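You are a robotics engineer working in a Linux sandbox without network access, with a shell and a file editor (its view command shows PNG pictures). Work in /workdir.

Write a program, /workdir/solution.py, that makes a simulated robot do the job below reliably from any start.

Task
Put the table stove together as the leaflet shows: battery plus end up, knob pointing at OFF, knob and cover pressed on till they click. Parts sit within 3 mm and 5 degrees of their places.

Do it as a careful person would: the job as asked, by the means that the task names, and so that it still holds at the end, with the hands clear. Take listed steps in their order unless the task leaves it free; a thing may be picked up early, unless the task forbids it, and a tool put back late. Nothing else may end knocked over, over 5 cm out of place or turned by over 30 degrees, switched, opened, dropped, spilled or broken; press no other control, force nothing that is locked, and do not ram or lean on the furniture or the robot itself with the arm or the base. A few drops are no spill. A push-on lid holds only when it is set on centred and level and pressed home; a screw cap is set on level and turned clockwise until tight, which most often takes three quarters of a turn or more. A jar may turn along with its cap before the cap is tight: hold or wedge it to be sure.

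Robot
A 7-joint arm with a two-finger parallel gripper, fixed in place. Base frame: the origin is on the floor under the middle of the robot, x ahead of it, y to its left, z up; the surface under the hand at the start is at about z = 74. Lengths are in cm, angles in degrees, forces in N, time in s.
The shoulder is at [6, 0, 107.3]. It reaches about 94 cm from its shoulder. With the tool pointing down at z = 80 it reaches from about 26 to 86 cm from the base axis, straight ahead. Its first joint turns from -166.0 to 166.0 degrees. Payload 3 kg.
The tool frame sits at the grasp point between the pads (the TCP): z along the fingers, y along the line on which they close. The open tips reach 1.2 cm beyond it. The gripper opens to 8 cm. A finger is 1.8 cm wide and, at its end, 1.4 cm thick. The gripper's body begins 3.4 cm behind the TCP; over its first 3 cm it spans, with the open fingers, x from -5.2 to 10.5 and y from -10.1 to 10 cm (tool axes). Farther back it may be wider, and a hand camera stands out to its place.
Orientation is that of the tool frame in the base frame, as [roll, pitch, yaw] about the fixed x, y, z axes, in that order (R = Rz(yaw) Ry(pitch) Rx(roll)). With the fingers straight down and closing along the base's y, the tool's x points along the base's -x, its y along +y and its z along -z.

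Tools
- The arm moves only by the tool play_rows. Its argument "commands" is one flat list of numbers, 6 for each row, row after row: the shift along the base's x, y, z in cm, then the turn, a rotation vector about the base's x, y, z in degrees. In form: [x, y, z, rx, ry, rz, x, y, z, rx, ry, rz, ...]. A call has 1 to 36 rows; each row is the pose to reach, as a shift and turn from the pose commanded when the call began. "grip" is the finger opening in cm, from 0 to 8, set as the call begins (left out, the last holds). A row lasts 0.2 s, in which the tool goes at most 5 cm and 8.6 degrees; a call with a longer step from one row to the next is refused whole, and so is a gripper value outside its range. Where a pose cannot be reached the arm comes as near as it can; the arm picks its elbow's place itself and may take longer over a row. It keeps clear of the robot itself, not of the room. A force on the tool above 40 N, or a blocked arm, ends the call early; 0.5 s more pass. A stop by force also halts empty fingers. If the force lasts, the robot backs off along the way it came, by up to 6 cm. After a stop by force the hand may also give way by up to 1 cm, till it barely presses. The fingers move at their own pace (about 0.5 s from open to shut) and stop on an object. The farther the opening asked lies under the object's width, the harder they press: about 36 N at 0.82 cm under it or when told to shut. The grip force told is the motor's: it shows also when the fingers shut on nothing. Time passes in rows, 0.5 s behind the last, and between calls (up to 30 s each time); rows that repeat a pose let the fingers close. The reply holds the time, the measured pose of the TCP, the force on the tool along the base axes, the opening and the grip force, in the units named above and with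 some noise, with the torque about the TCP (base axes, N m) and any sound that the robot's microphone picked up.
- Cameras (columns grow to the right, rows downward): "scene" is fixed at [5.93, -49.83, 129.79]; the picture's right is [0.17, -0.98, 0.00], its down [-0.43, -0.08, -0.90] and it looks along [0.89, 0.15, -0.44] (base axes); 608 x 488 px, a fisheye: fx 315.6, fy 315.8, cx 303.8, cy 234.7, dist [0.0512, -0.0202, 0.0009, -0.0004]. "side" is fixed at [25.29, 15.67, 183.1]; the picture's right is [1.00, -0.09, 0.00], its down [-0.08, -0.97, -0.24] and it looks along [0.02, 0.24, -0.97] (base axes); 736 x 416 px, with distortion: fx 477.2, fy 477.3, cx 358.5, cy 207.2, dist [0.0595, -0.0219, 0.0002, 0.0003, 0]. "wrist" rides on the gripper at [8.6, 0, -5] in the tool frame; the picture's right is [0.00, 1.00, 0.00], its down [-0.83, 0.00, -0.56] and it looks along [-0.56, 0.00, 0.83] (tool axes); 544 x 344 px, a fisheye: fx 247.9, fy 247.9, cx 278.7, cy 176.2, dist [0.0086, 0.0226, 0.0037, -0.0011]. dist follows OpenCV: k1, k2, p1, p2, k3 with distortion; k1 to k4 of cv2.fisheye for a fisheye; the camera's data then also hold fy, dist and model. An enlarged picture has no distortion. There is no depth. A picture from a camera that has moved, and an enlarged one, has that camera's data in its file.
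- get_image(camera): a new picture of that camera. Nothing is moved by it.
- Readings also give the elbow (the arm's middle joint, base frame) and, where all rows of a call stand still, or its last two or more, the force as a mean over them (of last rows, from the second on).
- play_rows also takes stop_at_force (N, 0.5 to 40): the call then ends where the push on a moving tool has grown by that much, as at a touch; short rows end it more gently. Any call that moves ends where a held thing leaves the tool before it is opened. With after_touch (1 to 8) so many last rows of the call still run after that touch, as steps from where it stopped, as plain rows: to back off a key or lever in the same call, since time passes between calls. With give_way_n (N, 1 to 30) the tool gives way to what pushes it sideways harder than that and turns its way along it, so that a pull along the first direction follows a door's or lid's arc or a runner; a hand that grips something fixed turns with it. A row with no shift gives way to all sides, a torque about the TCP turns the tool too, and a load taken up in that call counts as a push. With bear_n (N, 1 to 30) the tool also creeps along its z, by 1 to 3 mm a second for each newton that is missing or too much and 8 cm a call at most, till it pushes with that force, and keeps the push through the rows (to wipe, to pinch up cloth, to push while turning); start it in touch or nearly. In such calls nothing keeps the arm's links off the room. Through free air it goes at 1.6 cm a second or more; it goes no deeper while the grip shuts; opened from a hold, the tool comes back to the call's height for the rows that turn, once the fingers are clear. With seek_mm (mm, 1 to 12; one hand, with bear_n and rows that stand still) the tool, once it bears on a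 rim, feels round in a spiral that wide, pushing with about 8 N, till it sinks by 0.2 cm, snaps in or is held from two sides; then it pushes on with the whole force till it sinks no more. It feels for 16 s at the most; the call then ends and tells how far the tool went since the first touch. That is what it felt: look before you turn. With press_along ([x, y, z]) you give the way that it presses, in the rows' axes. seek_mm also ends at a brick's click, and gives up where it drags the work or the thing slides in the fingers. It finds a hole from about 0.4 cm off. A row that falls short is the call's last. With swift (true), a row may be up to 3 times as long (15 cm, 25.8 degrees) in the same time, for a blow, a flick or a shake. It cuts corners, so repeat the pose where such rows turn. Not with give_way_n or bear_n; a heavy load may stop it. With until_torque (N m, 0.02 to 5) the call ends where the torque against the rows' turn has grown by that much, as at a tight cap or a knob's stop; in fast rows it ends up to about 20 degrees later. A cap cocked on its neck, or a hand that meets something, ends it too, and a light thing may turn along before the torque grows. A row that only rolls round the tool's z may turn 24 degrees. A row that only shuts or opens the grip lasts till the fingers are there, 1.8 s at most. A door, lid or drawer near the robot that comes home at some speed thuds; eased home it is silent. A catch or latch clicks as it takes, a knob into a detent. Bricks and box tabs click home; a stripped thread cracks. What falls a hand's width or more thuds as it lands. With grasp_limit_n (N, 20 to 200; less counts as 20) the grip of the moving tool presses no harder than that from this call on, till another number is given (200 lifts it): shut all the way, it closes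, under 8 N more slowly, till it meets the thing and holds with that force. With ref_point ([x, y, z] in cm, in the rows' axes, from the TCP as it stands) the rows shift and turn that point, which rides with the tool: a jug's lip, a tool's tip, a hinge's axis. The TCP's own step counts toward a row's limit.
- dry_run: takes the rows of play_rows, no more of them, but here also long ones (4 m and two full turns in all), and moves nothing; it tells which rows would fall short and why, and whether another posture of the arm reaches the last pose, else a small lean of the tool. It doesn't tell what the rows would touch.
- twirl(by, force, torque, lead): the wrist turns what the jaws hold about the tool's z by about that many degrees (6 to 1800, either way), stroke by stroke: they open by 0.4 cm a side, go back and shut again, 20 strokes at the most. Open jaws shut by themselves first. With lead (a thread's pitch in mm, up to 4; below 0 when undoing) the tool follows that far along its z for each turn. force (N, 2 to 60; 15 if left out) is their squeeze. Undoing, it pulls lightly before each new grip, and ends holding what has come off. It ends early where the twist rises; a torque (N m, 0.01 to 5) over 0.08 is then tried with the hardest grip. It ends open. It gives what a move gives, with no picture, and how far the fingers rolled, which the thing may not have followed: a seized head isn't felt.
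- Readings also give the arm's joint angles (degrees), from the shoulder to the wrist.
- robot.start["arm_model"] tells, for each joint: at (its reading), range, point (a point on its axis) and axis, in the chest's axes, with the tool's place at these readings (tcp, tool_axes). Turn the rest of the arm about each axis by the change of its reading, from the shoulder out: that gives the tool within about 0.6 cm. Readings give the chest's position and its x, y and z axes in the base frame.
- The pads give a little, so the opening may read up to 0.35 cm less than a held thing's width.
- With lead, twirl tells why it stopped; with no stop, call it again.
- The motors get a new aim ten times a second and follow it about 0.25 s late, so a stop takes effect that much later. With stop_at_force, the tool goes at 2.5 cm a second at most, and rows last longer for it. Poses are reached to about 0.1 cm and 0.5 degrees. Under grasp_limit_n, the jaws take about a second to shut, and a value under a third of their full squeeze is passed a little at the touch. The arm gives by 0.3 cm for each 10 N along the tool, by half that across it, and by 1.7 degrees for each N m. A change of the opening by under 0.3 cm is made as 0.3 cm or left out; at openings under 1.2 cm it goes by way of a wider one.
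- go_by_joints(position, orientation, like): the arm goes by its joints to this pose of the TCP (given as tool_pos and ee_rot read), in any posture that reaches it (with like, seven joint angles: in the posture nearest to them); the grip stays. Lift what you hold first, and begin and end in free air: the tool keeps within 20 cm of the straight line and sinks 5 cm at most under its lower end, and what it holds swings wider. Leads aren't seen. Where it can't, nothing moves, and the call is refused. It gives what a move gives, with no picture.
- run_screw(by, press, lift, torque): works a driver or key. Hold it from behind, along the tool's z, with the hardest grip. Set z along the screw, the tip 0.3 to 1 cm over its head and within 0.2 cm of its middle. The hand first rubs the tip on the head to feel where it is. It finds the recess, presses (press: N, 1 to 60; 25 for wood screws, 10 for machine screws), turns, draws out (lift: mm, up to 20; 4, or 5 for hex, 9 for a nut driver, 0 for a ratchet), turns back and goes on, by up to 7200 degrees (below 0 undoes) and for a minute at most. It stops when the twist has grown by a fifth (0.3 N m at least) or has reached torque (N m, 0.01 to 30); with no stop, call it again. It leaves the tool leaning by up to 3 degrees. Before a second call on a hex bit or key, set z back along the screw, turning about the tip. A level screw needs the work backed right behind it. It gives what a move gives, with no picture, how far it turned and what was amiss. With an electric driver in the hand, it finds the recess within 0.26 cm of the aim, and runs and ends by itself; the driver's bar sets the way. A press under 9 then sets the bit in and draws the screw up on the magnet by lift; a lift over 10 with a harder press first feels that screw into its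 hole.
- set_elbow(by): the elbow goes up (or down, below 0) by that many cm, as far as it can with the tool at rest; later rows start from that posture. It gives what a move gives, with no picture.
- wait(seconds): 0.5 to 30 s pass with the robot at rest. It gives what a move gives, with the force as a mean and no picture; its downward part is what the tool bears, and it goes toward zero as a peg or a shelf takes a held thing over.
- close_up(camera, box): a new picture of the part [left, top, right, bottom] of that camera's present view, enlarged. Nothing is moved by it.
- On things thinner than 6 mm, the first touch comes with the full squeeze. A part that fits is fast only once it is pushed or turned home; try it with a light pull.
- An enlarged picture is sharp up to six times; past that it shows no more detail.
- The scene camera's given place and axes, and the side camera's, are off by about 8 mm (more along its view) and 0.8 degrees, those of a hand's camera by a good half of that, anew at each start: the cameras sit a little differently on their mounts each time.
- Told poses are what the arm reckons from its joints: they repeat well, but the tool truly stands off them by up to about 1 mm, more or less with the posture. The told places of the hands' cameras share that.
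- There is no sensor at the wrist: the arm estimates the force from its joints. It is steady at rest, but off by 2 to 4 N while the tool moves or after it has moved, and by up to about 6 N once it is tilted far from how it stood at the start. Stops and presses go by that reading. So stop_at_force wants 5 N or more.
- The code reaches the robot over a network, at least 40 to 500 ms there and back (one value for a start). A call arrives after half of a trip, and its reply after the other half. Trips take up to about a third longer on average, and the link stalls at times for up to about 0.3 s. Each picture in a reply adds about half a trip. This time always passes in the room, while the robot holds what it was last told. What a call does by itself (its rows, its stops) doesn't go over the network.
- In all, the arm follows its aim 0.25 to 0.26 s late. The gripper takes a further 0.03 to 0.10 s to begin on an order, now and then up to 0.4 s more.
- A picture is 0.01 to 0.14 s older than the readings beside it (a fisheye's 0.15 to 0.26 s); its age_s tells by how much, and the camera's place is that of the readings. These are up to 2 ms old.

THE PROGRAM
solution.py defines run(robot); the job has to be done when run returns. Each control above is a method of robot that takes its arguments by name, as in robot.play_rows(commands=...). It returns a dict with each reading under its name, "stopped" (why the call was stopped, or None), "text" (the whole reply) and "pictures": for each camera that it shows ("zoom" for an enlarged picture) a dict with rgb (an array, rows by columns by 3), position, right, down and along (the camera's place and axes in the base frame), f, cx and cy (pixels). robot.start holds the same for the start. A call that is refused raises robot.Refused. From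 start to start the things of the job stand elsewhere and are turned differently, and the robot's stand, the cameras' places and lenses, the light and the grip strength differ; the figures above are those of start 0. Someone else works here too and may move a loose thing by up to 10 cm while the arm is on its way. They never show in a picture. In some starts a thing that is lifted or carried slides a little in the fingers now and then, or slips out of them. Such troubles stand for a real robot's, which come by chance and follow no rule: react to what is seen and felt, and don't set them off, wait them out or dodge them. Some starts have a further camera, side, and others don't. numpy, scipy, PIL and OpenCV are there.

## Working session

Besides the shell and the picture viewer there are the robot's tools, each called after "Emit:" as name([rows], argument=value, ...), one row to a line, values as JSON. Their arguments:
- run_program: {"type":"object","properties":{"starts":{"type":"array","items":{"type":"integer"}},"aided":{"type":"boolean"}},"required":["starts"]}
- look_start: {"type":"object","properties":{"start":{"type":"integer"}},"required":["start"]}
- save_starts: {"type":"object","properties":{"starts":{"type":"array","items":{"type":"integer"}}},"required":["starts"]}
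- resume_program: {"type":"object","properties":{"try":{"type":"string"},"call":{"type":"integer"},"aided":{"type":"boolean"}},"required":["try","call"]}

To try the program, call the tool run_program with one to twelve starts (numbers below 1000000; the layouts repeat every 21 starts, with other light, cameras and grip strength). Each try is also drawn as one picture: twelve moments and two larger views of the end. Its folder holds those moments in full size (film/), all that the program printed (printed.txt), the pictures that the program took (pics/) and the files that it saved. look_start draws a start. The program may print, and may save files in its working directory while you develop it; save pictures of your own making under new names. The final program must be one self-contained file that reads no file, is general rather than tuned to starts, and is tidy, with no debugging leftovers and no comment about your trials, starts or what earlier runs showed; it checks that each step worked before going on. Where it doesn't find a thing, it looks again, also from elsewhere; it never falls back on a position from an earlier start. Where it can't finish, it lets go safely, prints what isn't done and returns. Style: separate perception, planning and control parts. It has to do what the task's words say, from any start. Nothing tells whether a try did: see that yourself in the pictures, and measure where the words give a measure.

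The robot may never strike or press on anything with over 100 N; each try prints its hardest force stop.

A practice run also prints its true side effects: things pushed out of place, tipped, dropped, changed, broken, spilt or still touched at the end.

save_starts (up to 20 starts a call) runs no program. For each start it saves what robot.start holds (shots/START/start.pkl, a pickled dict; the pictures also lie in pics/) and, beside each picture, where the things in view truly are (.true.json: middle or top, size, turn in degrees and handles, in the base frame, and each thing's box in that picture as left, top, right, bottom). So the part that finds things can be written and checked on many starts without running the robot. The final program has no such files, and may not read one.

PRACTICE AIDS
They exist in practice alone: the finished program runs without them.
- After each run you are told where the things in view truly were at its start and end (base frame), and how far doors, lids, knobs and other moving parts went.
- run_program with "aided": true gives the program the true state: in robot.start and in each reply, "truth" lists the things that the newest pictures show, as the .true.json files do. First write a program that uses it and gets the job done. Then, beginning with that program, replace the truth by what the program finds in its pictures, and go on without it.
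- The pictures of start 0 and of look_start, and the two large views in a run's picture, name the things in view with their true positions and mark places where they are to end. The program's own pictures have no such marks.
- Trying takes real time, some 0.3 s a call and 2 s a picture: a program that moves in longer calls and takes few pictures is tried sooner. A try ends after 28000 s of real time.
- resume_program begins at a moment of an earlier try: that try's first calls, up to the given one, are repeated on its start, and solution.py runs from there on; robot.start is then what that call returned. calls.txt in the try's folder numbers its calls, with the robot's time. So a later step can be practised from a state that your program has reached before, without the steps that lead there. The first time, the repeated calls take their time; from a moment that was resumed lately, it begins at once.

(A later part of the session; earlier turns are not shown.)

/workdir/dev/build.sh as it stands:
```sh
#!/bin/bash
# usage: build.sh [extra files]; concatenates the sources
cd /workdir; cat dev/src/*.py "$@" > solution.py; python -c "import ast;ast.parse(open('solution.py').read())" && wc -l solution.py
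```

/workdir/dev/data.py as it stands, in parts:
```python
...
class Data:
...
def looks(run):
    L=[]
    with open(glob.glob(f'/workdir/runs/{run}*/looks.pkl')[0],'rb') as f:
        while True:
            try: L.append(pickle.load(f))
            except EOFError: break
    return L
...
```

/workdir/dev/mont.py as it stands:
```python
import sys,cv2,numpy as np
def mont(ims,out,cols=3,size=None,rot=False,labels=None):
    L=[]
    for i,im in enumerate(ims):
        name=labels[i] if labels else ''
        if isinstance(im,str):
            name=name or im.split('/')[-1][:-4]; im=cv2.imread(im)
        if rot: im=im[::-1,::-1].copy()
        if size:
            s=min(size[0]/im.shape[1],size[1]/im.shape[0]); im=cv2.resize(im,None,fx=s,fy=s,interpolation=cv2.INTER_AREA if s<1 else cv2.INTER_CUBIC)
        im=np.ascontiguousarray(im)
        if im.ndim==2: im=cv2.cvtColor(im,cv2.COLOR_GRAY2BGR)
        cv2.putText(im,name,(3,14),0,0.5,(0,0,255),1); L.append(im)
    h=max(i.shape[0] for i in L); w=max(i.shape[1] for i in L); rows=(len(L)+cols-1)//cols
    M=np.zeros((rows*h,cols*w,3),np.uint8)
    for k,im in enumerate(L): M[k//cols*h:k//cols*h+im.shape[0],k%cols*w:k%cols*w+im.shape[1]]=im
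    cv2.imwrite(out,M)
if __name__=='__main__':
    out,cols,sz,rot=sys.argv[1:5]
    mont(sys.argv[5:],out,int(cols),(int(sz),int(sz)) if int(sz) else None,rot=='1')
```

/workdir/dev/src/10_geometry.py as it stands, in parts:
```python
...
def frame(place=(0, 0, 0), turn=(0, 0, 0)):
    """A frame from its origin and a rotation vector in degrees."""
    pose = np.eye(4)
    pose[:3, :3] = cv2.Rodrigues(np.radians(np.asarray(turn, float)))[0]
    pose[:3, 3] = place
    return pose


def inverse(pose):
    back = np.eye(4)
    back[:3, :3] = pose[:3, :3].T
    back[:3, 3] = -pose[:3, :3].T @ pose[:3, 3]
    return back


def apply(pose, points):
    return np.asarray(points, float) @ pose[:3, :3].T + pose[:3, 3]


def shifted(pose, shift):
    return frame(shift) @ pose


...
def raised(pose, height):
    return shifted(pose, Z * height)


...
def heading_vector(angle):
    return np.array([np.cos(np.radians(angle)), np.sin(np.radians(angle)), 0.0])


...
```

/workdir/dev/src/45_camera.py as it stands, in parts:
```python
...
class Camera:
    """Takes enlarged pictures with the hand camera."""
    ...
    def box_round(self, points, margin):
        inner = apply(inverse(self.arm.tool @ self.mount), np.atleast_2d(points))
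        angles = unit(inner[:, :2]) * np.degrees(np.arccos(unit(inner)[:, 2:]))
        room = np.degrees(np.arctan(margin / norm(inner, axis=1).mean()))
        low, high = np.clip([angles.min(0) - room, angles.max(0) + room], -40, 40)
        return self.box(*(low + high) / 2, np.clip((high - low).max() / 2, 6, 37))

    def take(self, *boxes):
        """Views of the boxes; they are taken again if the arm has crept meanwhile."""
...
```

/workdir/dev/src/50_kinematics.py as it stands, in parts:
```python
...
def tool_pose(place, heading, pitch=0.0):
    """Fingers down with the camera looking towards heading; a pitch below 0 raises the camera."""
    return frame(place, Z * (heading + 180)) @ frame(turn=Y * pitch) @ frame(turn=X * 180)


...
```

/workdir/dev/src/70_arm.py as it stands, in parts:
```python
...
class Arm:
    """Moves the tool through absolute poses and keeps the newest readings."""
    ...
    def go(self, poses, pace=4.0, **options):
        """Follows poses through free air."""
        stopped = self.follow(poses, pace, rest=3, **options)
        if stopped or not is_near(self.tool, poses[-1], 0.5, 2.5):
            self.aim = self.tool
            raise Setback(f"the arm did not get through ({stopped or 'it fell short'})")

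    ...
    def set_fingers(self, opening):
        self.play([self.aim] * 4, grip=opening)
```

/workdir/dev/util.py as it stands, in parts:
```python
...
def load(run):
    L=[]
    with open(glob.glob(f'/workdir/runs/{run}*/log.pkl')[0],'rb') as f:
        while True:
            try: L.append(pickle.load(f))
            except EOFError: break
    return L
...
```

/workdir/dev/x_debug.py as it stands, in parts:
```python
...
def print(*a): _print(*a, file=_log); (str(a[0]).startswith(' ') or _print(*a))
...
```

Emit:
run_program(starts=[0,2], aided=true)

```text
start 0: the program ran to its end; ended at 579 s after 370 calls; force stops 0; side effects: none; picture: runs/016_start0/film.png
truly, at the start (base frame, cm): table stove middle [31.5, 39.6, 77.5], turned -52.0 degrees; igniter middle [40.1, 20.7, 76.2], turned 52.0 degrees; flame probe middle [63.6, 33.1, 76.4], turned -123.0 degrees; burner head middle [5.0, 50.9, 76.3], turned 6.0 degrees; flame ring middle [4.3, 68.2, 74.7], turned 175.0 degrees; centre cap middle [51.3, 7.6, 75.2], turned -39.0 degrees; drip pan middle [18.7, 63.3, 75.0], turned -43.0 degrees; support fin middle [54.7, 29.9, 78.7], turned 45.0 degrees; support fin middle [58.3, 26.3, 78.7], turned 45.0 degrees; support fin middle [61.8, 22.8, 78.7], turned 45.0 degrees; support fin middle [65.4, 19.3, 78.7], turned 45.0 degrees; battery middle [15.5, 83.0, 77.1], turned -170.0 degrees; battery cover middle [45.3, 18.4, 75.4], turned 140.0 degrees; stove knob middle [40.2, 13.5, 75.4], turned -111.0 degrees; parts stand middle [58.2, 22.7, 75.2], turned -45.0 degrees; leaflet middle [63.8, 57.0, 87.3], turned -49.0 degrees
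truly, at the end (base frame, cm): table stove middle [31.5, 39.6, 77.5], turned -52.0 degrees; igniter middle [29.9, 45.0, 81.6], turned 14.0 degrees; flame probe middle [32.0, 42.2, 81.8], turned -176.0 degrees; burner head middle [14.0, 53.2, 76.3], turned -154.0 degrees; flame ring middle [28.4, 41.5, 81.7], turned 138.0 degrees; centre cap middle [28.3, 41.6, 80.8], turned 14.0 degrees; drip pan middle [28.4, 41.6, 80.0], turned -112.0 degrees; support fin middle [54.3, 29.5, 78.5], turned 45.0 degrees; support fin middle [29.3, 49.0, 82.7], turned 83.0 degrees; support fin middle [20.8, 42.6, 82.7], turned 173.0 degrees; support fin middle [27.3, 34.4, 82.6], turned -97.0 degrees; battery middle [41.9, 33.6, 78.3], turned 167.0 degrees; battery cover middle [41.9, 33.5, 80.5], turned 133.0 degrees; stove knob middle [42.5, 16.9, 75.4], turned -110.0 degrees; parts stand middle [58.2, 22.7, 75.2], turned -45.0 degrees; leaflet middle [63.8, 57.0, 87.3], turned -49.0 degrees
SETBACK burner head the arm did not get through (stopped in row 4: the held thing left the tool; the commanded pose is now the measured one)
SETBACK support fin the arm did not get through (stopped in row 9: the held thing left the tool; the commanded pose is now the measured one)
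SETBACK knob the arm did not get through (stopped in row 7: the held thing left the tool; the commanded pose is now the measured one)
real 671s cpu 87s

start 2: the program ran to its end; ended at 633 s after 378 calls; force stops 0; side effects: none; picture: runs/016_start2/film.png
truly, at the start (base frame, cm): table stove middle [38.0, 38.0, 77.5], turned -45.0 degrees; igniter middle [48.2, 12.6, 76.2], turned -118.0 degrees; flame probe middle [55.0, 44.0, 76.4], turned -125.0 degrees; burner head middle [14.8, 47.8, 76.3], turned 19.0 degrees; flame ring middle [3.9, 54.4, 74.7], turned 163.0 degrees; centre cap middle [73.7, 13.4, 75.2], turned 55.0 degrees; drip pan middle [24.7, 59.2, 75.0], turned -45.0 degrees; support fin middle [57.4, 26.9, 78.7], turned 44.0 degrees; support fin middle [60.9, 23.3, 78.7], turned 44.0 degrees; support fin middle [64.3, 19.8, 78.7], turned 44.0 degrees; support fin middle [67.8, 16.2, 78.7], turned 44.0 degrees; battery middle [22.0, 73.9, 77.1], turned -98.0 degrees; battery cover middle [54.7, 8.7, 75.4], turned -141.0 degrees; stove knob middle [43.5, 16.1, 75.4], turned -2.0 degrees
truly, at the end (base frame, cm): table stove middle [38.0, 38.0, 77.5], turned -45.0 degrees; igniter middle [35.8, 43.2, 81.6], turned -118.0 degrees; flame probe middle [38.3, 40.7, 81.8], turned -80.0 degrees; burner head middle [34.6, 39.7, 81.7], turned -26.0 degrees; flame ring middle [-3.2, 61.2, 74.7], turned 160.0 degrees; centre cap middle [34.7, 39.7, 84.8], turned -5.0 degrees; drip pan middle [34.7, 39.6, 80.0], turned -90.0 degrees; support fin middle [42.1, 39.6, 82.7], turned 0.0 degrees; support fin middle [34.6, 47.1, 82.7], turned 90.0 degrees; support fin middle [27.2, 39.6, 82.7], turned 180.0 degrees; support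 fin middle [34.6, 32.4, 82.6], turned -90.0 degrees; battery middle [49.1, 33.4, 78.3], turned -113.0 degrees; battery cover middle [49.1, 33.3, 80.5], turned -81.0 degrees; stove knob middle [40.9, 25.1, 80.6], turned -43.0 degrees; parts stand middle [60.7, 19.7, 75.2], turned -46.0 degrees; leaflet middle [64.7, 56.5, 87.3], turned -53.0 degrees
real 756s cpu 86s
```

```bash
cd /workdir; grep -E "gap|left the|sound|click|stop_at_force': (7|24)|^  G|grip': 0" runs/016_start2/trace.txt | cut -c1-200; echo; grep -E -B2 "left the" runs/016_start0/trace.txt | cut -c1-220
```

```text
  G igniter cost 0.0 w 1.18 open 3.0 roll -58 pitch -0 (0.1s)
 > 41 t=76 n=4 {'grip': 0} [48.13 12.58 76.93] F [ 1.3  0.6 -0.7] w 1.12 34.2 
 > 56 t=97 n=16 {'stop_at_force': 7} [35.69 43.16 82.3 ] F [0.3 0.1 1.4] w 1.12 35.4 
   gap [-0.01  0.05 -0.03]
  G flame probe cost 0.0 w 1.2 open 3.0 roll -3 pitch 0 (0.4s)
 > 68 t=117 n=4 {'grip': 0} [54.9  43.96 76.95] F [ 2.6 -1.2 -1.2] w 1.12 34.5 
 > 81 t=136 n=16 {'stop_at_force': 7} [38.26 40.57 82.39] F [0.5 0.6 0.3] w 1.12 35.0 
   gap [ 0.07  0.04 -0.06]
  G burner head cost 0.0 w 5.4 open 7.2 roll -25 pitch 0 (0.1s)
 > 93 t=157 n=4 {'grip': 0} [14.74 47.77 77.07] F [ 0.8 -0.4  0.1] w 5.33 34.6 
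 > 106 t=176 n=18 {'stop_at_force': 7} [34.57 39.64 82.49] F [-0.9  0.1  1.5] w 5.33 35.0 
   gap [-0.03  0.04 -0.01]
  G drip pan cost 0.4 w 0.3 open 2.1 roll -11 pitch 10 (3.0s)
 > 118 t=199 n=4 {'grip': 0} [17.36 59.23 76.12] F [0.9 0.8 1.7] w 0.21 35.2 
 > 131 t=217 n=8 {'stop_at_force': 7} [29.5  44.77 81.12] F [0.1 1.9 0.7] w 0.21 34.7 
   gap [-0.03  0.01 -0.01]
  G flame ring cost 0.0 w 5.8 open 7.6 roll -13 pitch -0 (0.7s)
 > 143 t=239 n=4 {'grip': 0} [ 3.85 54.32 75.31] F [ 1.5  0.7 -1.2] w 0.0 27.4 
 > 156 t=258 n=15 {'stop_at_force': 7} [34.31 38.66 85.21] F [ 1.   2.1 -2. ] w 0.0 27.0 {'stopped': 'row 15: FORCE; LINE'}
   gap [0.01 0.01 0.52]
  G centre cap cost 0.4 w 2.4 open 4.2 roll -124 pitch 10 (0.4s)
 > 168 t=280 n=4 {'grip': 0} [73.68 13.49 76.76] F [1.1 1.2 0. ] w 2.24 35.1 
 > 182 t=301 n=15 {'stop_at_force': 7} [34.6  39.64 86.42] F [-0.4 -0.1  0.9] w 2.24 35.3 {'stopped': 'row 10: FORCE; LINE'}
   gap [-0.01  0.04  0.85]
  G support fin cost 0.0 w 0.49 open 2.3 roll -16 pitch -0 (0.1s)
 > 194 t=322 n=4 {'grip': 0} [58.55 28.17 81.2 ] F [ 0.7  0.8 -0.1] w 0.49 35.2 
 > 207 t=341 n=18 {'stop_at_force': 7} [43.95 39.64 85.26] F [ 2.5 -0.6  1.2] w 0.49 35.0 
   gap [ 0.07  0.03 -0.07]
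  G support fin cost 0.0 w 0.49 open 2.3 roll -21 pitch -0 (0.1s)
 > 220 t=364 n=4 {'grip': 0} [62.01 24.57 81.19] F [ 0.2  1.3 -0.3] w 0.49 34.8 
 > 233 t=384 n=18 {'stop_at_force': 7} [34.55 48.87 85.23] F [0.4 2.2 1.3] w 0.49 34.7 
   gap [-0.04  0.05 -0.09]
  G support fin cost 0.0 w 0.49 open 2.3 roll -25 pitch -0 (0.1s)
 > 245 t=406 n=4 {'grip': 0} [65.49 20.93 81.16] F [0.1 0.5 1.6] w 0.49 34.9 
 > 260 t=432 n=18 {'stop_at_force': 7} [25.41 39.59 85.25] F [-3.2  0.3 -0.1] w 0.49 34.8 
   gap [-0.07  0.01 -0.07]
  G support fin cost 0.4 w 0.49 open 2.3 roll -209 pitch 10 (0.5s)
 > 272 t=454 n=4 {'grip': 0} [69.13 17.47 81.38] F [ 1.5 -0.3  1.5] w 0.49 34.9 
 > 286 t=478 n=18 {'stop_at_force': 7} [34.61 30.15 85.3 ] F [0.7 1.  1.1] w 0.49 35.0 {'stopped': 'row 18: FORCE; LINE'}
   gap [-0.04  0.06  0.03]
  G battery cost 0.0 w 3.3 open 5.1 roll -27 pitch 0 (0.5s)
 > 298 t=501 n=4 {'grip': 0} [21.96 73.82 79.83] F [ 0.   2.4 -0.4] w 3.2 34.8 
 > 312 t=524 n=22 {'stop_at_force': 7} [49.09 33.36 84.05] F [ 0.5  0.2 -1.7] w 3.2 35.0 
 > 313 t=529 n=19 {'stop_at_force': 7} [49.09 33.36 81.78] F [ 0.6 -0.2 -2.5] w 3.2 33.9 
   gap [-0.01  0.05 -0.09]
  G battery cover cost 0.0 w 5.0 open 6.8 roll -20 pitch -0 (0.1s)
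 > 325 t=549 n=4 {'grip': 0} [54.64  8.77 76.12] F [-0.8  0.6 -2.1] w 4.89 35.1 
 > 338 t=568 n=16 {'stop_at_force': 7} [49.13 33.35 81.24] F [ 0.5 -1.2  3.9] w 4.89 35.0 
   gap [0.02 0.04 0.13]
 > 339 t=572 n=22 {'stop_at_force': 24} [49.11 33.3  81.14] F [ 0.2  0.  -1.4] w 4.89 34.8 {'stopped': 'row 18: FORCE; LINE', 'heard': 'snap'}
   gap [-0.   -0.01  0.03]
  G knob cost 0.4 w 4.0 open 5.8 roll -110 pitch 10 (5.2s)
 > 353 t=600 n=4 {'grip': 0} [43.48 16.14 75.63] F [ 0.8  0.6 -1.1] w 3.8 34.8 
 > 372 t=623 n=14 {'stop_at_force': 7} [40.89 25.13 80.94] F [1.  0.1 0.9] w 3.8 35.6 {'stopped': 'row 14: FORCE; LINE'}
   gap [-0.02 -0.04  0.18]
 > 373 t=626 n=22 {'stop_at_force': 24} [40.88 25.11 80.81] F [ 1.5  0.7 -1.5] w 3.8 35.2 {'stopped': 'row 15: FORCE; LINE', 'heard': 'snap'}
   gap [-0.03 -0.06  0.05]

 > 104 t=165 n=9  [ 4.97 50.91 80.11] F [-0.2 -0.6 -2.1] w 5.28 36.5 
  L 106 burner head 0.79 moved(tool) [-0. -0.  0.] [ 0. -0. -0.] err [ 0.08 -0.03 -0.02] yaw 6.0 tilt 0 0.1
 > 107 t=167 n=15  [ 7.77 49.73 85.87] F [-1.8 -1.1  0.8] w 0.0 25.6 {'stopped': 'row 4: the held thing left the tool; the commanded pose is now the measured one'}
SETBACK burner head the arm did not get through (stopped in row 4: the held thing left the tool; the commanded pose is now the measured one)
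--
 > 198 t=308 n=4 {'grip': 0} [56.01 31.03 81.2 ] F [-1.9 -0.9 -0.8] w 0.48 36.1 
  L 200 support fin 0.87 moved(tool) [-0.63  0.03  0.07] [-0.2 -3.1  0.1] err [ 0.16  0.2  -0.19] yaw 45.0 tilt 0 3.1
 > 201 t=312 n=9  [55.91 31.08 84.22] F [-1.4 -0.3  0.3] w 0.0 28.3 {'stopped': 'row 9: the held thing left the tool; the commanded pose is now the measured one'}
SETBACK support fin the arm did not get through (stopped in row 9: the held thing left the tool; the commanded pose is now the measured one)
--
 > 365 t=572 n=9  [40.13 13.44 78.65] F [ 0.1  0.  -0.4] w 3.92 35.8 
  L 367 knob 0.62 moved(tool) [-0.  0.  0.] [-0.3 -0.   0.1] err [-0.07 -0.07  0.01] yaw -111.0 tilt 0 0.2
 > 368 t=576 n=16  [43.52 22.57 84.5 ] F [ 1.  -0.6  1. ] w 0.0 27.5 {'stopped': 'row 7: the held thing left the tool; the commanded pose is now the measured one'}
SETBACK knob the arm did not get through (stopped in row 7: the held thing left the tool; the commanded pose is now the measured one)
```

```bash
cd /workdir && grep -E "^  L" runs/016_start2/trace.txt | sed 's/moved(tool)//; s/yaw [-0-9.]*//; s/  */ /g' | cut -c1-130
```

```text
 L 3 stove 0.74 [ 0.31 0.26 -0.56] [ 0.2 -0. -0.7] err [ 0.23 -0.37 0.57] tilt 0 0.2
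 L 33 stove 0.80 [0.01 0. 0. ] [ 0. 0. -0.] err [ 0.05 0.09 -0.05] tilt 0 0.0
 L 37 igniter 0.46 [ 0.06 -0.01 0. ] [-0. -0. -0.] err [-0.06 -0.05 0.05] tilt 0 0.0
 L 40 igniter 0.62 [-0. 0.03 0. ] [-0. 0. 0.] err [-0.09 -0.04 0.05] tilt 0 0.0
 L 43 igniter 0.54 [-0.02 0.02 0.04] [-0.3 0.5 0. ] err [-0.07 -0. -0.09] tilt 0 0.5
 L 46 igniter 0.54 [-0.01 -0. 0.01] [0. 0.1 0. ] err [-0.06 0. -0.07] tilt 0 0.6
 L 51 igniter 0.56 [-0. -0.01 0.01] [ 0.1 -0.1 0. ] err [ 0.02 0.06 -0.04] tilt 0 0.2
 L 54 stove 0.76 [ 0.09 0.02 -0.01] [0. 0.1 0. ] err [ 0.01 0. -0.04] tilt 0 0.1
 L 60 igniter 0.66 [ 0.13 0.01 -0.16] [-0. -0. -0.] err [-0.14 -0.17 0.16] tilt 0 0.1
 L 64 flame probe 0.61 [0.18 0.06 0.01] [-0. -0. 0.] err [-0.1 -0.02 -0.01] tilt 0 0.0
 L 67 flame probe 0.44 [ 0.06 -0.02 0.01] [0. 0. 0.] err [-0.12 -0.07 -0.01] tilt 0 0.0
 L 70 flame probe 0.51 [-0.12 -0.01 0.12] [ 0.3 0.7 -0. ] err [-0.02 0.03 -0.13] tilt 0 0.7
 L 73 flame probe 0.54 [ 0.01 -0. -0.02] [ 0.1 -0.6 -0.1] err [-0.09 0.07 -0.12] tilt 0 0.4
 L 76 flame probe 0.59 [-0.04 0. 0.05] [-0.1 0.8 0. ] err [-0.02 0.08 -0.1 ] tilt 0 1.0
 L 79 stove 0.68 [-0.03 0.01 0. ] [ 0. -0. 0.1] err [-0. 0.03 -0.04] tilt 0 0.1
 L 85 flame probe 0.68 [ 0.02 -0.05 0.02] [ 0. -0.2 -0. ] err [-0.06 -0.05 -0.07] tilt 0 0.2
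 L 89 burner head 0.76 [ 0.04 -0. 0.02] [ 0. 0. -0.] err [-0.04 -0.03 -0.03] tilt 0 0.0
 L 92 burner head 0.76 [ 0.01 -0.01 0. ] [-0. -0. -0.] err [-0.03 -0.04 -0.03] tilt 0 0.0
 L 95 burner head 0.77 [0.02 0.01 0.01] [-0.1 0.1 0. ] err [-0.06 -0.07 -0.04] tilt 0 0.1
 L 98 burner head 0.75 [-0. 0. 0.] [-0. -0. 0.] err [-0.07 -0.08 -0.01] tilt 0 0.2
 L 101 burner head 0.79 [ 0. -0. -0.01] [0. 0. 0.] err [-0.11 -0.08 -0.04] tilt 0 0.1
 L 104 stove 0.72 [ 0.02 0.01 -0.04] [-0. -0. 0.] err [-0.02 0.01 -0.01] tilt 0 0.1
 L 110 burner head 0.85 [-0.03 0.01 -0.01] [ 0.1 0. -0. ] err [-0.02 -0.09 0. ] tilt 0 0.2
 L 114 drip pan 0.85 [0.08 0.03 0.02] [-0. 0. 0.] err [-0.08 -0.02 -0.06] tilt 0 0.0
 L 117 drip pan 0.75 [ 0.04 -0.01 0.01] [-0. -0. 0.] err [-0.07 -0.06 -0.08] tilt 0 0.0
 L 120 drip pan 0.77 [-0.03 0.03 0.01] [-0. -0.2 0.3] err [-0.11 -0.04 -0.08] tilt 0 0.2
 L 123 drip pan 0.80 [0.05 0.09 0.27] [-2.4 0.1 0.1] err [-0.14 -0.13 -0.03] tilt 3 2.9
 L 126 drip pan 0.75 [0.01 0. 0.02] [-0.2 0.1 0. ] err [-0.06 -0. -0.05] tilt 0 0.3
 L 129 stove 0.45 [-0.01 -0.02 0.02] [-0. -0. -0.] err [ 0. 0.01 -0.03] tilt 0 0.1
 L 135 drip pan 0.82 [-0.03 0.02 -0.02] [ 0. -0. 0.] err [-0.06 -0.03 -0.01] tilt 0 0.1
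 L 139 flame ring 0.84 [0.07 0. 0.05] [0. 0. 0.] err [-0.07 -0. -0.11] tilt 0 0.0
 L 142 flame ring 0.05 [-1.08 0.78 -0. ] [ 0. -0. -0.] err [ 5.99 -5.95 -0.1 ] tilt 0 0.0
 L 145 flame ring 0.09 [-0.09 -0.04 0.65] [-0.3 -2. 2.8] err [ 6.78 -5.67 -0.75] tilt 0 2.0
 L 148 flame ring 0.05 [-0.05 -0.06 0.64] [ 0.2 13.4 2.9] err [ 6.76 -5.46 1.56] tilt 0 11.4
 L 151 flame ring 0.12 [ 0.57 -0.07 -0.61] [-0. -3.3 3.2] err [ 37.76 -22.27 13.45] tilt 0 3.5
 L 154 stove 0.46 [ 0. -0. 0.01] [0. 0. 0.] err [ 0. 0. -0.03] tilt 0 0.1
 L 160 flame ring 0.18 [-0.02 -0. 0.42] [ 1.6 -2.6 -0.2] err [ 37.86 -21.64 8.3 ] tilt 0 3.1
 L 164 centre cap 0.81 [-0.01 0.04 0.03] [ 0. 0. -0.] err [-0.04 0.05 -0.07] tilt 0 0.0
 L 167 centre cap 0.63 [0.04 0. 0.02] [-0. -0. 0.] err [-0.02 0.03 -0.1 ] tilt 0 0.0
 L 170 centre cap 0.52 [-0.06 0.01 0.05] [-0.2 0.3 0.1] err [-0.05 0.01 -0.14] tilt 0 0.4
 L 173 centre cap 0.48 [ 0.05 0. -0.05] [ 0.1 -0.5 -0.1] err [ 0.06 0.02 -0.02] tilt 0 0.3
 L 177 centre cap 0.55 [-0.01 0. -0.01] [-0. -0.4 -0. ] err [-0.03 -0.08 0. ] tilt 0 0.4
 L 180 stove 0.55 [ 0. -0. -0.01] [-0. 0. -0.1] err [ 0. -0. -0.02] tilt 0 0.1
 L 186 centre cap 0.86 [-0.22 0. -0.87] [-0.3 0.4 -2.3] err [-0.08 -0.06 0.02] tilt 1 0.4
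 L 190 support fin 0.82 [ 0.08 -0.05 0. ] [0. 0. 0.5] err [-0.13 0.01 -0. ] tilt 0 0.0
 L 193 support fin 0.71 [ 0.05 -0. -0. ] [ 0. -0. 0.1] err [-0.16 -0.02 -0. ] tilt 0 0.0
 L 196 support fin 0.83 [-0.37 -0. 0.13] [ 0.1 -2.1 -0.1] err [ 0.1 0.16 -0.21] tilt 0 2.1
 L 199 support fin 0.79 [-0.02 -0. -0. ] [ 0. -0.2 -0. ] err [ 0.08 0.11 -0.16] tilt 0 2.3
 L 202 support fin 0.79 [0.13 0.01 0.04] [-0.1 0.8 0.1] err [ 0.06 0.05 -0.21] tilt 2 0.6
 L 205 stove 0.63 [-0.01 0.05 0.03] [-0. -0. 0.] err [ 0.01 0.05 -0.05] tilt 0 0.1
 L 211 support fin 0.86 [ 0.04 -0.02 0.02] [ 0.6 -0.2 -0.2] err [-0. 0.02 -0.08] tilt 0 0.7
 L 215 support fin 0.83 [ 0.14 -0.04 0. ] [ 0. -0. 0.5] err [-0.17 0. -0.01] tilt 0 0.0
 L 219 support fin 0.78 [ 0.14 0. -0. ] [ 0. -0. 0.] err [-0.28 -0.1 -0. ] tilt 0 0.0
 L 222 support fin 0.81 [-0.52 0.01 0.1 ] [-0.1 -2.3 0. ] err [ 0.08 0.08 -0.19] tilt 0 2.3
 L 225 support fin 0.82 [-0.06 -0. 0. ] [ 0. -0.2 -0.1] err [ 0.1 0.15 -0.16] tilt 0 2.5
 L 228 support fin 0.79 [0.16 0.02 0.04] [-0.1 1. 0.1] err [-0.03 0.1 -0.21] tilt 2 1.0
 L 231 stove 0.42 [ 0. 0.02 -0.02] [-0. -0. 0.1] err [-0.01 0.04 -0.04] tilt 0 0.1
 L 237 support fin 0.89 [-0.25 -0.06 0.39] [ 0.7 -0.3 -0.1] err [ 0.01 0.27 -0.46] tilt 0 0.8
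 L 241 support fin 0.88 [ 0.17 -0.05 0. ] [ 0. -0. 0.5] err [-0.09 -0.09 -0. ] tilt 0 0.0
 L 244 support fin 0.85 [0.19 0.02 0. ] [-0. -0. 0.3] err [-0.24 -0.2 -0.01] tilt 0 0.0
 L 247 support fin 0.85 [-0.57 0.02 0.11] [-0.1 -2.3 -0.3] err [ 0.09 0.07 -0.21] tilt 0 2.3
 L 250 support fin 0.85 [-0.04 -0. 0.01] [ 0. -0.1 -0. ] err [ 0.1 0.1 -0.25] tilt 0 2.4
 L 254 support fin 0.78 [ 0.16 -0.01 0.06] [0.1 1.1 0. ] err [-0.11 0.02 -0.21] tilt 3 1.2
 L 257 stove 0.45 [ 0.08 0.02 -0.01] [ 0. -0. -0.1] err [ 0.07 0.03 -0.02] tilt 0 0.1
 L 264 support fin 0.85 [ 0.02 -0.18 0.09] [ 1.1 -0.1 -0. ] err [-0.04 0.09 -0.13] tilt 0 1.1
 L 268 support fin 0.84 [-0.07 0.08 0.01] [ 0.1 -0. 0.4] err [ 0.02 -0.01 -0. ] tilt 0 0.0
 L 271 support fin 0.75 [-0.28 0.01 0.05] [-0.1 0. -0.3] err [-0.18 -0.23 0. ] tilt 0 0.0
 L 274 support fin 0.69 [ 0.25 -0. -0.07] [-0. 1.3 0.2] err [-0.07 -0.08 -0.02] tilt 0 1.3
 L 277 support fin 0.70 [ 0.11 0. -0.1 ] [0.1 0.7 0.6] err [-0.03 -0.01 0.04] tilt 0 2.0
 L 281 support fin 0.64 [-0. -0.01 -0. ] [ 0. 0.1 -0.6] err [ 0.05 0.12 -0.12] tilt 2 0.2
 L 284 stove 0.69 [-0.02 -0. -0.01] [0. 0. 0.1] err [ 0.07 0.04 -0.02] tilt 0 0.1
 L 290 support fin 0.62 [ 0.01 0.07 -0.03] [ 0.2 -0. 0. ] err [-0.02 -0.35 0.11] tilt 6 0.3
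 L 294 battery 0.69 [0.18 0.05 0. ] [-0. 0. 0.] err [-0.02 -0.13 -0.03] tilt 0 0.0
 L 297 battery 0.65 [0.07 0.01 0.01] [-0. -0. 0.] err [-0.01 -0.2 -0.04] tilt 0 0.0
 L 300 battery 0.69 [-0.13 0.03 0.09] [-0.3 -0. -0. ] err [-0.06 -0.08 -0.12] tilt 0 0.3
 L 303 battery 0.72 [-0.03 -0.02 0.01] [ 0.2 -0.1 -0. ] err [-0.08 -0.01 -0.15] tilt 0 0.2
 L 307 battery 0.69 [ 0.05 0.01 -0.03] [-0. 0.3 -0. ] err [-0.05 -0.03 -0.03] tilt 0 0.5
 L 310 stove 0.47 [-0.02 0.09 0.03] [-0. -0. -0.] err [-0.02 0.06 -0.05] tilt 0 0.0
 L 317 battery 0.77 [-0.04 0.03 -0.04] [ 0. 0.1 -0. ] err [-0.04 -0.06 -0.03] tilt 0 0.1
 L 321 battery cover 0.80 [ 0.07 -0. 0.03] [-0. 0. -0.] err [0.07 0.04 0.02] tilt 0 0.0
 L 324 battery cover 0.68 [-0.01 0.02 0.02] [-0. 0. 0.] err [0.07 0.07 0. ] tilt 0 0.0
 L 327 battery cover 0.64 [ 0.01 0. -0. ] [ 0. -0. -0.] err [ 0.02 0.02 -0.09] tilt 0 0.0
 L 330 battery cover 0.71 [-0.01 0. 0.01] [ 0. -0. 0.] err [ 0.06 0.09 -0.05] tilt 0 0.1
 L 333 battery cover 0.63 [ 0.01 0. -0. ] [-0. 0. 0.] err [-0.06 0.08 -0.08] tilt 0 0.2
 L 336 stove 0.35 [ 0.02 -0.01 -0.01] [-0. -0. -0.] err [-0.01 0.04 -0.05] tilt 0 0.0
 L 344 battery cover 0.76 [-0.01 0. -0.04] [0. 0.1 0. ] err [ 0.09 -0.09 -0.07] tilt 0 0.1
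 L 348 knob 0.67 [0.03 0.01 0.01] [0.2 0. 0.9] err [-0.01 -0.01 0.01] tilt 0 0.0
 L 352 knob 0.43 [-0.02 0.02 0. ] [0.2 0. 0.9] err [-0.04 -0.02 0.01] tilt 0 0.0
 L 355 knob 0.39 [-0. -0. 0.02] [-0. 0.4 0. ] err [-0.01 0.03 -0.01] tilt 0 0.4
 L 364 knob 0.48 [ 0. -0. -0.] [0.2 0. 0.6] err [-0.01 -0.03 0. ] tilt 0 0.4
 L 367 knob 0.49 [ 0.03 0. -0.03] [-0.3 -0.5 -0.8] err [-0.05 -0.07 -0. ] tilt 0 0.4
 L 370 stove 0.51 [-0.03 -0.01 0. ] [-0. -0. -0.1] err [-0. 0.08 -0.04] tilt 0 0.1
 L 378 knob 0.56 [ 0.05 -0. -0.1 ] [ 0.1 0.2 -0.6] err [ 0.01 -0.04 0.05] tilt 0 0.2
```

```bash
cd /workdir && R=runs/016_start2/ov; python dev/mont.py tmp/m.png 4 400 0 $R/190_0.jpg $R/196_0.jpg $R/211_0.jpg $R/268_0.jpg $R/274_0.jpg $R/290_0.jpg $R/284_0.jpg $R/310_0.jpg; cd dev; python -c "
from data import *
D=Data(0); print([t for t in D.T if 'fin' in t['name']][0]); print(sorted(set(e['tag'] for e in D.L)))
for t in D.T: print(t['name'],t['size'])"; cat fit_parts2.py | head -60
```

```text
{'name': 'support fin', 'centre': [54.7, 29.9, 78.7], 'size': [6.6, 0.5, 7.4], 'yaw': 45.0, 'tilt': 0, 'foot_top_z': [75.0, 82.4]}
['battery', 'battery cover', 'burner head', 'cal', 'centre cap', 'drip pan', 'far', 'fingers', 'flame probe', 'flame ring', 'igniter', 'left', 'near', 'parts stand', 'right', 'stove knob', 'table stove', 'wide']
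table stove [30.0, 24.6, 7.0]
igniter [1.2, 1.2, 4.5]
flame probe [1.2, 1.2, 4.8]
burner head [5.4, 5.4, 4.6]
flame ring [5.8, 5.8, 1.3]
centre cap [2.4, 2.4, 2.4]
drip pan [14.9, 14.9, 2.0]
support fin [6.6, 0.5, 7.4]
support fin [6.6, 0.5, 7.4]
support fin [6.6, 0.5, 7.4]
support fin [6.6, 0.5, 7.4]
battery [3.3, 3.3, 6.2]
battery cover [5.0, 5.0, 2.9]
stove knob [4.0, 4.0, 2.8]
parts stand [20.0, 15.0, 2.4]
leaflet [42.0, 19.3, 26.5]
from fitlib import *
M=np.load('tmp/M0.npy'); L=[e for e in load('008') if 'pic' in e]
T={t['name']:t for t in json.load(open('shots/0/pics/000_side.true.json'))['things'][::-1]}
old=dict(zip(['igniter','flame probe','burner head','flame ring','centre cap','drip pan','battery','battery cover'],sorted(glob.glob('runs/005_start0/pics/*zoom.png'))[12:]))
def oldview(f):
    p=picfile(f); Rc=np.array([[0.00052,-0.82718,-0.56194],[0.99999,0.00052,0.00014],[0.00018,-0.56199,0.8272]]); R=Rotation.from_matrix(np.c_[p['right'],p['down'],p['along']]@Rc.T).as_matrix()
    t=np.eye(4); t[:3,:3]=R; t[:3,3]=p['position']-R@[8.631,.006,-5.056]-[.2,.01,-.135]; return View(p,t,8,M)

from types import SimpleNamespace as N
def lat(f): return lambda d: Shape([Lathe(f(d))])
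MOD={'igniter':(lat(lambda d:[(0,0),(d.a,0),(d.b,d.c),(d.b,d.e),(d.f,d.e),(d.f,d.g),(0.4,3.7),(d.h,3.7),(d.h,4.5),(0,4.5)]),dict(a=.2,b=.3,c=.12,e=1.42,f=.6,g=3.4,h=.12)),
'flame probe':(lat(lambda d:[(0,0),(d.a,0),(d.b,d.c),(d.b,d.e),(d.f,d.e),(d.f,d.g),(0.4,3.7),(.3,3.7),(.3,d.i),(d.h,4.8),(0,4.8)]),dict(a=.2,b=.3,c=.12,e=1.42,f=.6,g=3.4,h=.08,i=4.35)),
'centre cap':(lat(lambda d:[(0,0),(d.a,0),(d.b,d.c),(d.b,d.e),(1.2,d.e),(1.2,d.g),(d.h,d.i),(0,2.35)]),dict(a=.43,b=.55,c=.12,e=1.2,g=2.05,h=.6,i=2.3)),
'burner head':(lat(lambda d:[(0,0),(d.a,0),(d.b,d.c),(d.b,1.6),(d.h,1.6),(2.7,d.e),(2.7,3.4),(1.4,3.4),(1.4,4.45),(1.25,4.6),(0.72,4.6),(d.f,d.g),(d.f,3.4),(0,3.4)]),dict(a=.95,b=1.1,c=.15,e=2.1,f=.59,g=4.47,h=1.8)),
'drip pan':(lat(lambda d:[(d.a,0),(d.b,0),(d.c,d.e),(d.c,2),(d.f,2),(d.f,d.g),(d.h,d.i),(d.j,d.i)]),dict(a=4.72,b=7.0,c=7.45,e=.6,f=7.15,g=.6,h=7.0,i=.28,j=4.7)),
'stove knob':(lambda d:Shape([Lathe([(0,0),(2,0),(2,1.2),(0,1.2)]),block((-d.a,d.a),(-d.b,d.b),(1.2,d.c)),block((d.e,d.f),(-d.g,d.g),(d.h-.002,d.h))]),dict(a=1.85,b=.5,c=2.75,e=.45,f=1.75,g=.15,h=2.81)),
'support fin':(lambda d:Shape([Prism([(1.2,d.a),(d.b,d.c),(d.b,7.4),(d.e,7.4),(-1.2,d.f),(-1.2,0),(1.2,0)],(-d.g,d.g))],[block((-1.65,1.65),(-.7,.7),(0,1.4))]),dict(a=5.7,b=5.4,c=6.8,e=-.6,f=6.8,g=.25)),
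'parts stand':(lambda d:Shape([block((-7.5,7.5),(-10,10),(0,1))]+[block((d.a-d.b,d.a+d.b),(y-d.c,y+d.c),(1,2.4)) for y in(-7.5,-2.5,2.5,7.5)]+[Lathe([(ri,1),(r,1),(r,z),(ri+.13,z),(ri,z-.13)],(d.e,y,0)) for y,r,ri,z in((-d.f,d.g,.36,d.z),(0,d.g,.36,d.z),(d.f,d.h,.6,d.w))],[Prism([(1.2,5.7),(5.4,6.8),(5.4,7.4),(-1.2,7.4),(-1.2,0),(1.2,0)],(-.3,.3),frame((d.a,y,1))) for y in(-7.5,-2.5,2.5,7.5)]),dict(a=-4.7,b=1.7,c=.7,e=5.3,f=6.0,g=.85,h=1.05,z=2.1,w=1.8))}
ims=[]
for name in sys.argv[1:] or MOD:
    fn,G=MOD[name]
    vs=[viewof(e,M) for e in L if e['tag']==name]+([oldview(old[name])] if name in old else []); P=frame([*T[name]['centre'][:2],73.96])@frame([0.02,-.07,0])
    if name=='stove knob': P=P@frame(turn=(0,0,-21))
    if name=='parts stand': P=P@frame(turn=(0,0,225))
    if name=='support fin': P=P@frame((0,0,1),(0,0,225))@frame((-2.2,0,0),(0,2.2,0))
    D=dict(G,x=0,y=0,yaw=0,pit=0,rol=0); S={k:.08 for k in D}; S.update(yaw=.5,pit=1 if 'fin' in name else .001,rol=1 if 'fin' in name else .001)
    for k in range(len(vs)):
        for j in range(3): D[f'v{k}{j}']=0; S[f'v{k}{j}']=.02
    def items(D):
        d=N(**D); sh=fn(d)
        return [(v,sh,P@frame((d.x,d.y,0),(d.rol,d.pit,d.yaw if name in('stove knob','parts stand','support fin') else 0)),shifted(v.tool@M,[D[f'v{k}{j}'] for j in range(3)])) for k,v in enumerate(vs)]
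    D=fitdims(items,D,{k:v for k,v in S.items() if k not in G or name=='parts stand' and k in 'aef'},(12,6)); D=fitdims(items,D,S,(6,3,3))
    print(name,{k:round(float(v),3) for k,v in D.items() if k[0]!='v'})
    for v,sh,pose,vp in items(D)[:1 if name!='stove knob' else 2]: v.set_mount(inverse(v.tool)@vp); ims.append(overlay(Sighting(v,sh,pose),pose))
mont(ims,'tmp/a.png',3,rot=True)
```

View /workdir/tmp/m.png

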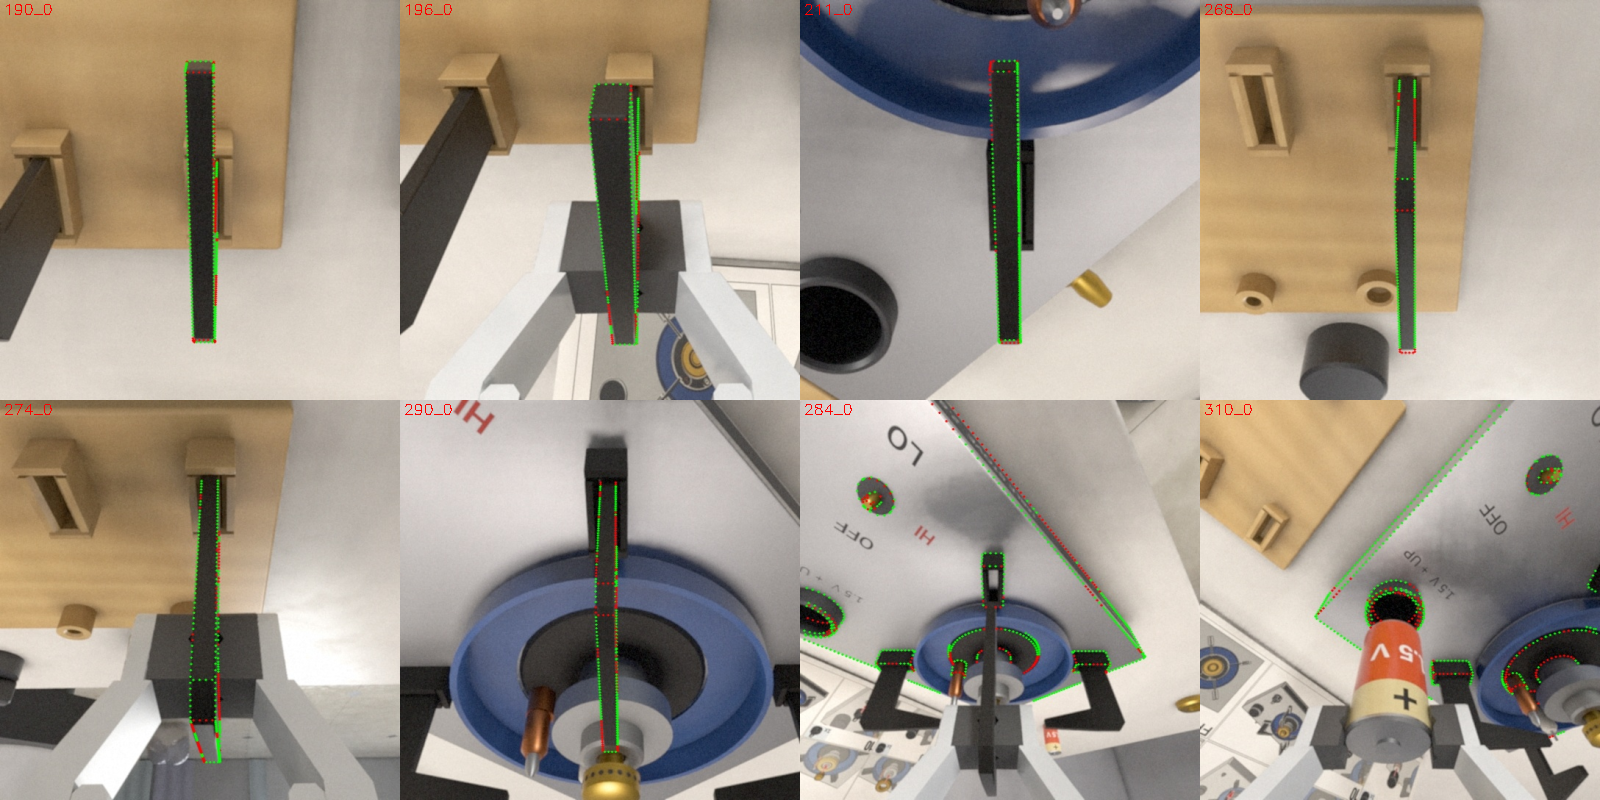

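```bash
cd /workdir/dev && cat > t.py <<'E'
from data import *
print([ [t['tilt'] for t in Data(i).T if 'fin' in t['name']] for i in range(21)])
for run in ('016_start0','016_start2'):
    last=None
    for l in looks(run):
        v=l['views'][0]
        if l['name']!='stove' and len(l['args'])>1 and l['args'][1] is not None and l['truth']:
            c=apply(inverse(v['tool']),l['truth']['centre'])
            if run=='016_start0' : print(l['n'],l['name'],c.round(1),l['truth']['tilt'],v['opening'],round(l['r'],2),end=' | ' if l['name']==last else ' |\n'); last=l['name']
E
python t.py; grep -E "gap|heard" ../runs/016_start0/trace.txt | cut -c1-160; grep -E "L (2[0-9][0-9]|30[0-9]) support" ../runs/016_start0/trace.txt | tail -8;  sed -n '/> 285/,/L 290/p' ../runs/016_start2/trace.txt
```

```text
[[0, 0, 0, 0], [0, 0, 0, 0], [0, 0, 0, 0], [0, 0, 0, 0], [0, 0, 0, 0], [0, 0, 0, 0], [0, 0, 0, 0], [0, 0, 0, 0], [0, 0, 0, 0], [0, 0, 0, 0], [0, 0, 0, 0], [0, 0, 0, 0], [0, 0, 0, 0], [0, 0, 0, 0], [0, 0, 0, 0], [0, 0, 0, 0], [0, 0, 0, 0], [0, 0, 0, 0], [0, 0, 0, 0], [0, 0, 0, 0], [0, 0, 0, 0]]
52 igniter [0.  0.  0.7] 0 1.12 0.62 |
55 igniter [-0.  -0.1  0.7] 0 1.12 0.62 | 58 igniter [-0.   0.   0.7] 0 1.12 0.66 | 77 flame probe [-0.2  0.   0.7] 0 1.12 0.64 |
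80 flame probe [-0.2 -0.   0.6] 0 1.12 0.65 | 83 flame probe [-0.1  0.1  0.7] 0 1.12 0.68 | 103 burner head [0.  0.1 0.9] 0 5.28 0.82 |
106 burner head [-0.   0.1  0.8] 0 5.28 0.79 | 119 drip pan [ 0.1 -7.2  1.2] 0 0.32 0.73 |
122 drip pan [ 0.2 -7.2  1.4] 2 0.32 0.85 | 126 drip pan [ 0.3 -7.2  1.4] 0 0.32 0.85 | 145 flame ring [-0.   0.1  0.7] 0 5.64 0.83 |
150 flame ring [-0.   0.1  0.8] 0 5.64 0.88 | 153 flame ring [-0.1  0.   0.7] 0 5.64 0.82 | 172 centre cap [-0.1  0.   1.4] 0 2.24 0.66 |
175 centre cap [0.  0.  1.4] 0 2.24 0.69 | 179 centre cap [-0.   0.   1.4] 0 2.24 0.69 | 200 support fin [ 1.7 -0.   2.5] 0 0.48 0.87 |
213 support fin [1.7 0.  2.5] 0 0.48 0.87 | 216 support fin [1.6 0.1 2.5] 0 0.48 0.85 | 219 support fin [ 1.7 -0.   2.5] 2 0.48 0.81 | 242 support fin [1.7 0.  2.5] 0 0.48 0.92 | 245 support fin [1.7 0.  2.5] 0 0.48 0.9 | 249 support fin [ 1.7 -0.   2.5] 2 0.48 0.78 | 271 support fin [2.1 0.  2.3] 0 0.48 0.83 | 276 support fin [ 2.1 -0.   2.3] 0 0.48 0.88 | 281 support fin [2.2 0.  2.3] 2 0.48 0.76 | 301 battery [0.9 0.  2.8] 0 3.2 0.82 |
304 battery [1.  0.  2.8] 0 3.2 0.82 | 308 battery [ 0.9 -0.   2.8] 1 3.2 0.81 | 336 battery cover [-0.1 -0.   0.7] 0 4.96 0.8 |
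339 battery cover [-0.1 -0.1  0.7] 0 4.96 0.83 | 342 battery cover [-0.  -0.   0.7] 0 4.96 0.77 | 364 knob [-0.1  0.   0.3] 0 3.92 0.59 |
367 knob [-0.1  0.1  0.2] 0 3.92 0.62 |    gap [ 0.06 -0.01 -0.03]
   gap [0.03 0.03 0.01]
   gap [0.03 0.01 0.03]
   gap [ 0.02 -0.01 -0.07]
   gap [ 0.04 -0.02 -0.09]
   gap [0.02 0.04 0.  ]
   gap [-0.08  0.01  1.31]
   gap [0.01 0.01 0.07]
   gap [-0.01  0.03 -0.05]
   gap [-0.02  0.01  0.15]
 > 348 t=540 n=22 {'stop_at_force': 24} [41.88 33.46 81.15] F [ 0.  -0.6 -2. ] w 4.96 35.7 {'stopped': 'row 17: FORCE; LINE', 'heard': 'snap'}
   gap [0.01 0.02 0.02]
  L 249 support fin 0.78 moved(tool) [-0.1   0.04  0.01] [-0.3 -0.6  0. ] err [-0.14 -0.04 -0.12] yaw 172.0 tilt 2 0.6
  L 258 support fin 0.84 moved(tool) [ 0.05  0.02 -0.03] [ 0.  -0.2  0.1] err [ 0.11 -0.11  0.  ] yaw 173.0 tilt 0 0.2
  L 263 support fin 0.97 moved(tool) [ 0.15  0.11 -0.03] [ 0. -0.  0.] err [-0.09 -0.07  0.  ] yaw 45.0 tilt 0 0.0
  L 266 support fin 0.75 moved(tool) [-0.1  -0.04  0.02] [-0.  -0.  -0.1] err [ 0.01 -0.03  0.  ] yaw 45.0 tilt 0 0.0
  L 271 support fin 0.83 moved(tool) [-0.25 -0.03  0.05] [ 0.4 -2.1  0.2] err [ 0.09  0.07 -0.08] yaw 45.0 tilt 0 2.1
  L 276 support fin 0.88 moved(tool) [ 0.11  0.03 -0.02] [-0.2  0.4 -0.1] err [-0.01  0.01 -0.09] yaw 45.0 tilt 0 1.8
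  L 281 support fin 0.76 moved(tool) [ 0.15  0.   -0.07] [-0.1  0.5  0.1] err [-0.02  0.06  0.  ] yaw -98.0 tilt 2 0.5
  L 290 support fin 0.76 moved(tool) [-0.04  0.02  0.41] [-0.2 -1.7 -0. ] err [ 0.03 -0.32 -0.37] yaw -97.0 tilt 5 1.8
 > 285 t=474 n=9 {'stop_at_force': 8} [34.6  30.11 87.3 ] F [-1.5  0.7 -1. ] w 0.49 34.9 
 > 286 t=478 n=18 {'stop_at_force': 7} [34.61 30.15 85.3 ] F [0.7 1.  1.1] w 0.49 35.0 {'stopped': 'row 18: FORCE; LINE'}
   gap [-0.04  0.06  0.03]
 > 287 t=480 n=4 {'grip': 1.5} [34.61 30.15 85.3 ] F [0.7 1.1 0.9] w 1.51 0.1 
 > 288 t=483 n=12  [34.57 30.15 93.31] F [ 0.8  0.6 -2.4] w 1.51 0.0 
  L 290 support fin 0.62 moved(tool) [ 0.01  0.07 -0.03] [ 0.2 -0.   0. ] err [-0.02 -0.35  0.11] yaw -90.0 tilt 6 0.3
```

```bash
cd /workdir/dev && cat > x_exp.py <<'E'

import pickle
def run(robot):
    arm = Arm(robot); print(list(robot.start))
    L = []
    with open('/workdir/runs/016_start2/looks.pkl', 'rb') as f:
        for _ in range(3): M = pickle.load(f)['views'][0]['mount']
    cam = Camera.__new__(Camera); cam.robot, cam.arm, cam.mount = robot, arm, M
    import json; j = json.load(open('/workdir/runs/016_start2/pics/000_wrist.json')); cam.focal = j['f']; cam.centre = np.array([j['cx'], j['cy']]); cam.size = np.array([544, 344])
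    out = []
    def look(target, heading, pitch, dist, margin):
        t = tool_pose((0, 0, 0), heading, pitch); t = shifted(t, target - apply(t @ M, Z * dist))
        arm.go([raised(arm.aim, max(0, 95 - arm.aim[2, 3])), raised(t, max(0, 95 - t[2, 3])), t])
        v, = cam.take(cam.box_round(target, margin)); tr = robot.get_image(camera='wrist')['truth']
        out.append(dict(rgb=v.bytes, f=v.focal, cx=v.centre[0] + .5, cy=v.centre[1] + .5, tool=v.tool, opening=v.opening, mount=M, truth=tr)); return tr
    arm.go([raised(arm.aim, 10)])
    t = frame((42, 1, 82.5)) @ frame(turn=heading_vector(45) * 12) @ tool_pose((0, 0, 0), 45); t[:2, 3] = 60, -2
    arm.go([raised(t, 12), t]); arm.set_fingers(8); arm.go([raised(t, 12)])
    tr = look(np.array([60, -2, 74.]), 20, 0, 28, 9)
    c = np.array(min([t for t in tr if 'fin' in t['name']], key=lambda t: t['centre'][2])['centre']); print([t for t in tr if 'fin' in t['name']])
    for h, p in ((20, 30), (-60, 10), (100, 10), (170, 10)): look(c, h, p, 20, 5.5)
    look(np.array([67.8, 16.2, 78.7]), 135, -35, 20, 5.5)
    pickle.dump(out, open('exp.pkl', 'wb'))
E
./build.sh dev/x_exp.py
```

```text
1476 solution.py
```

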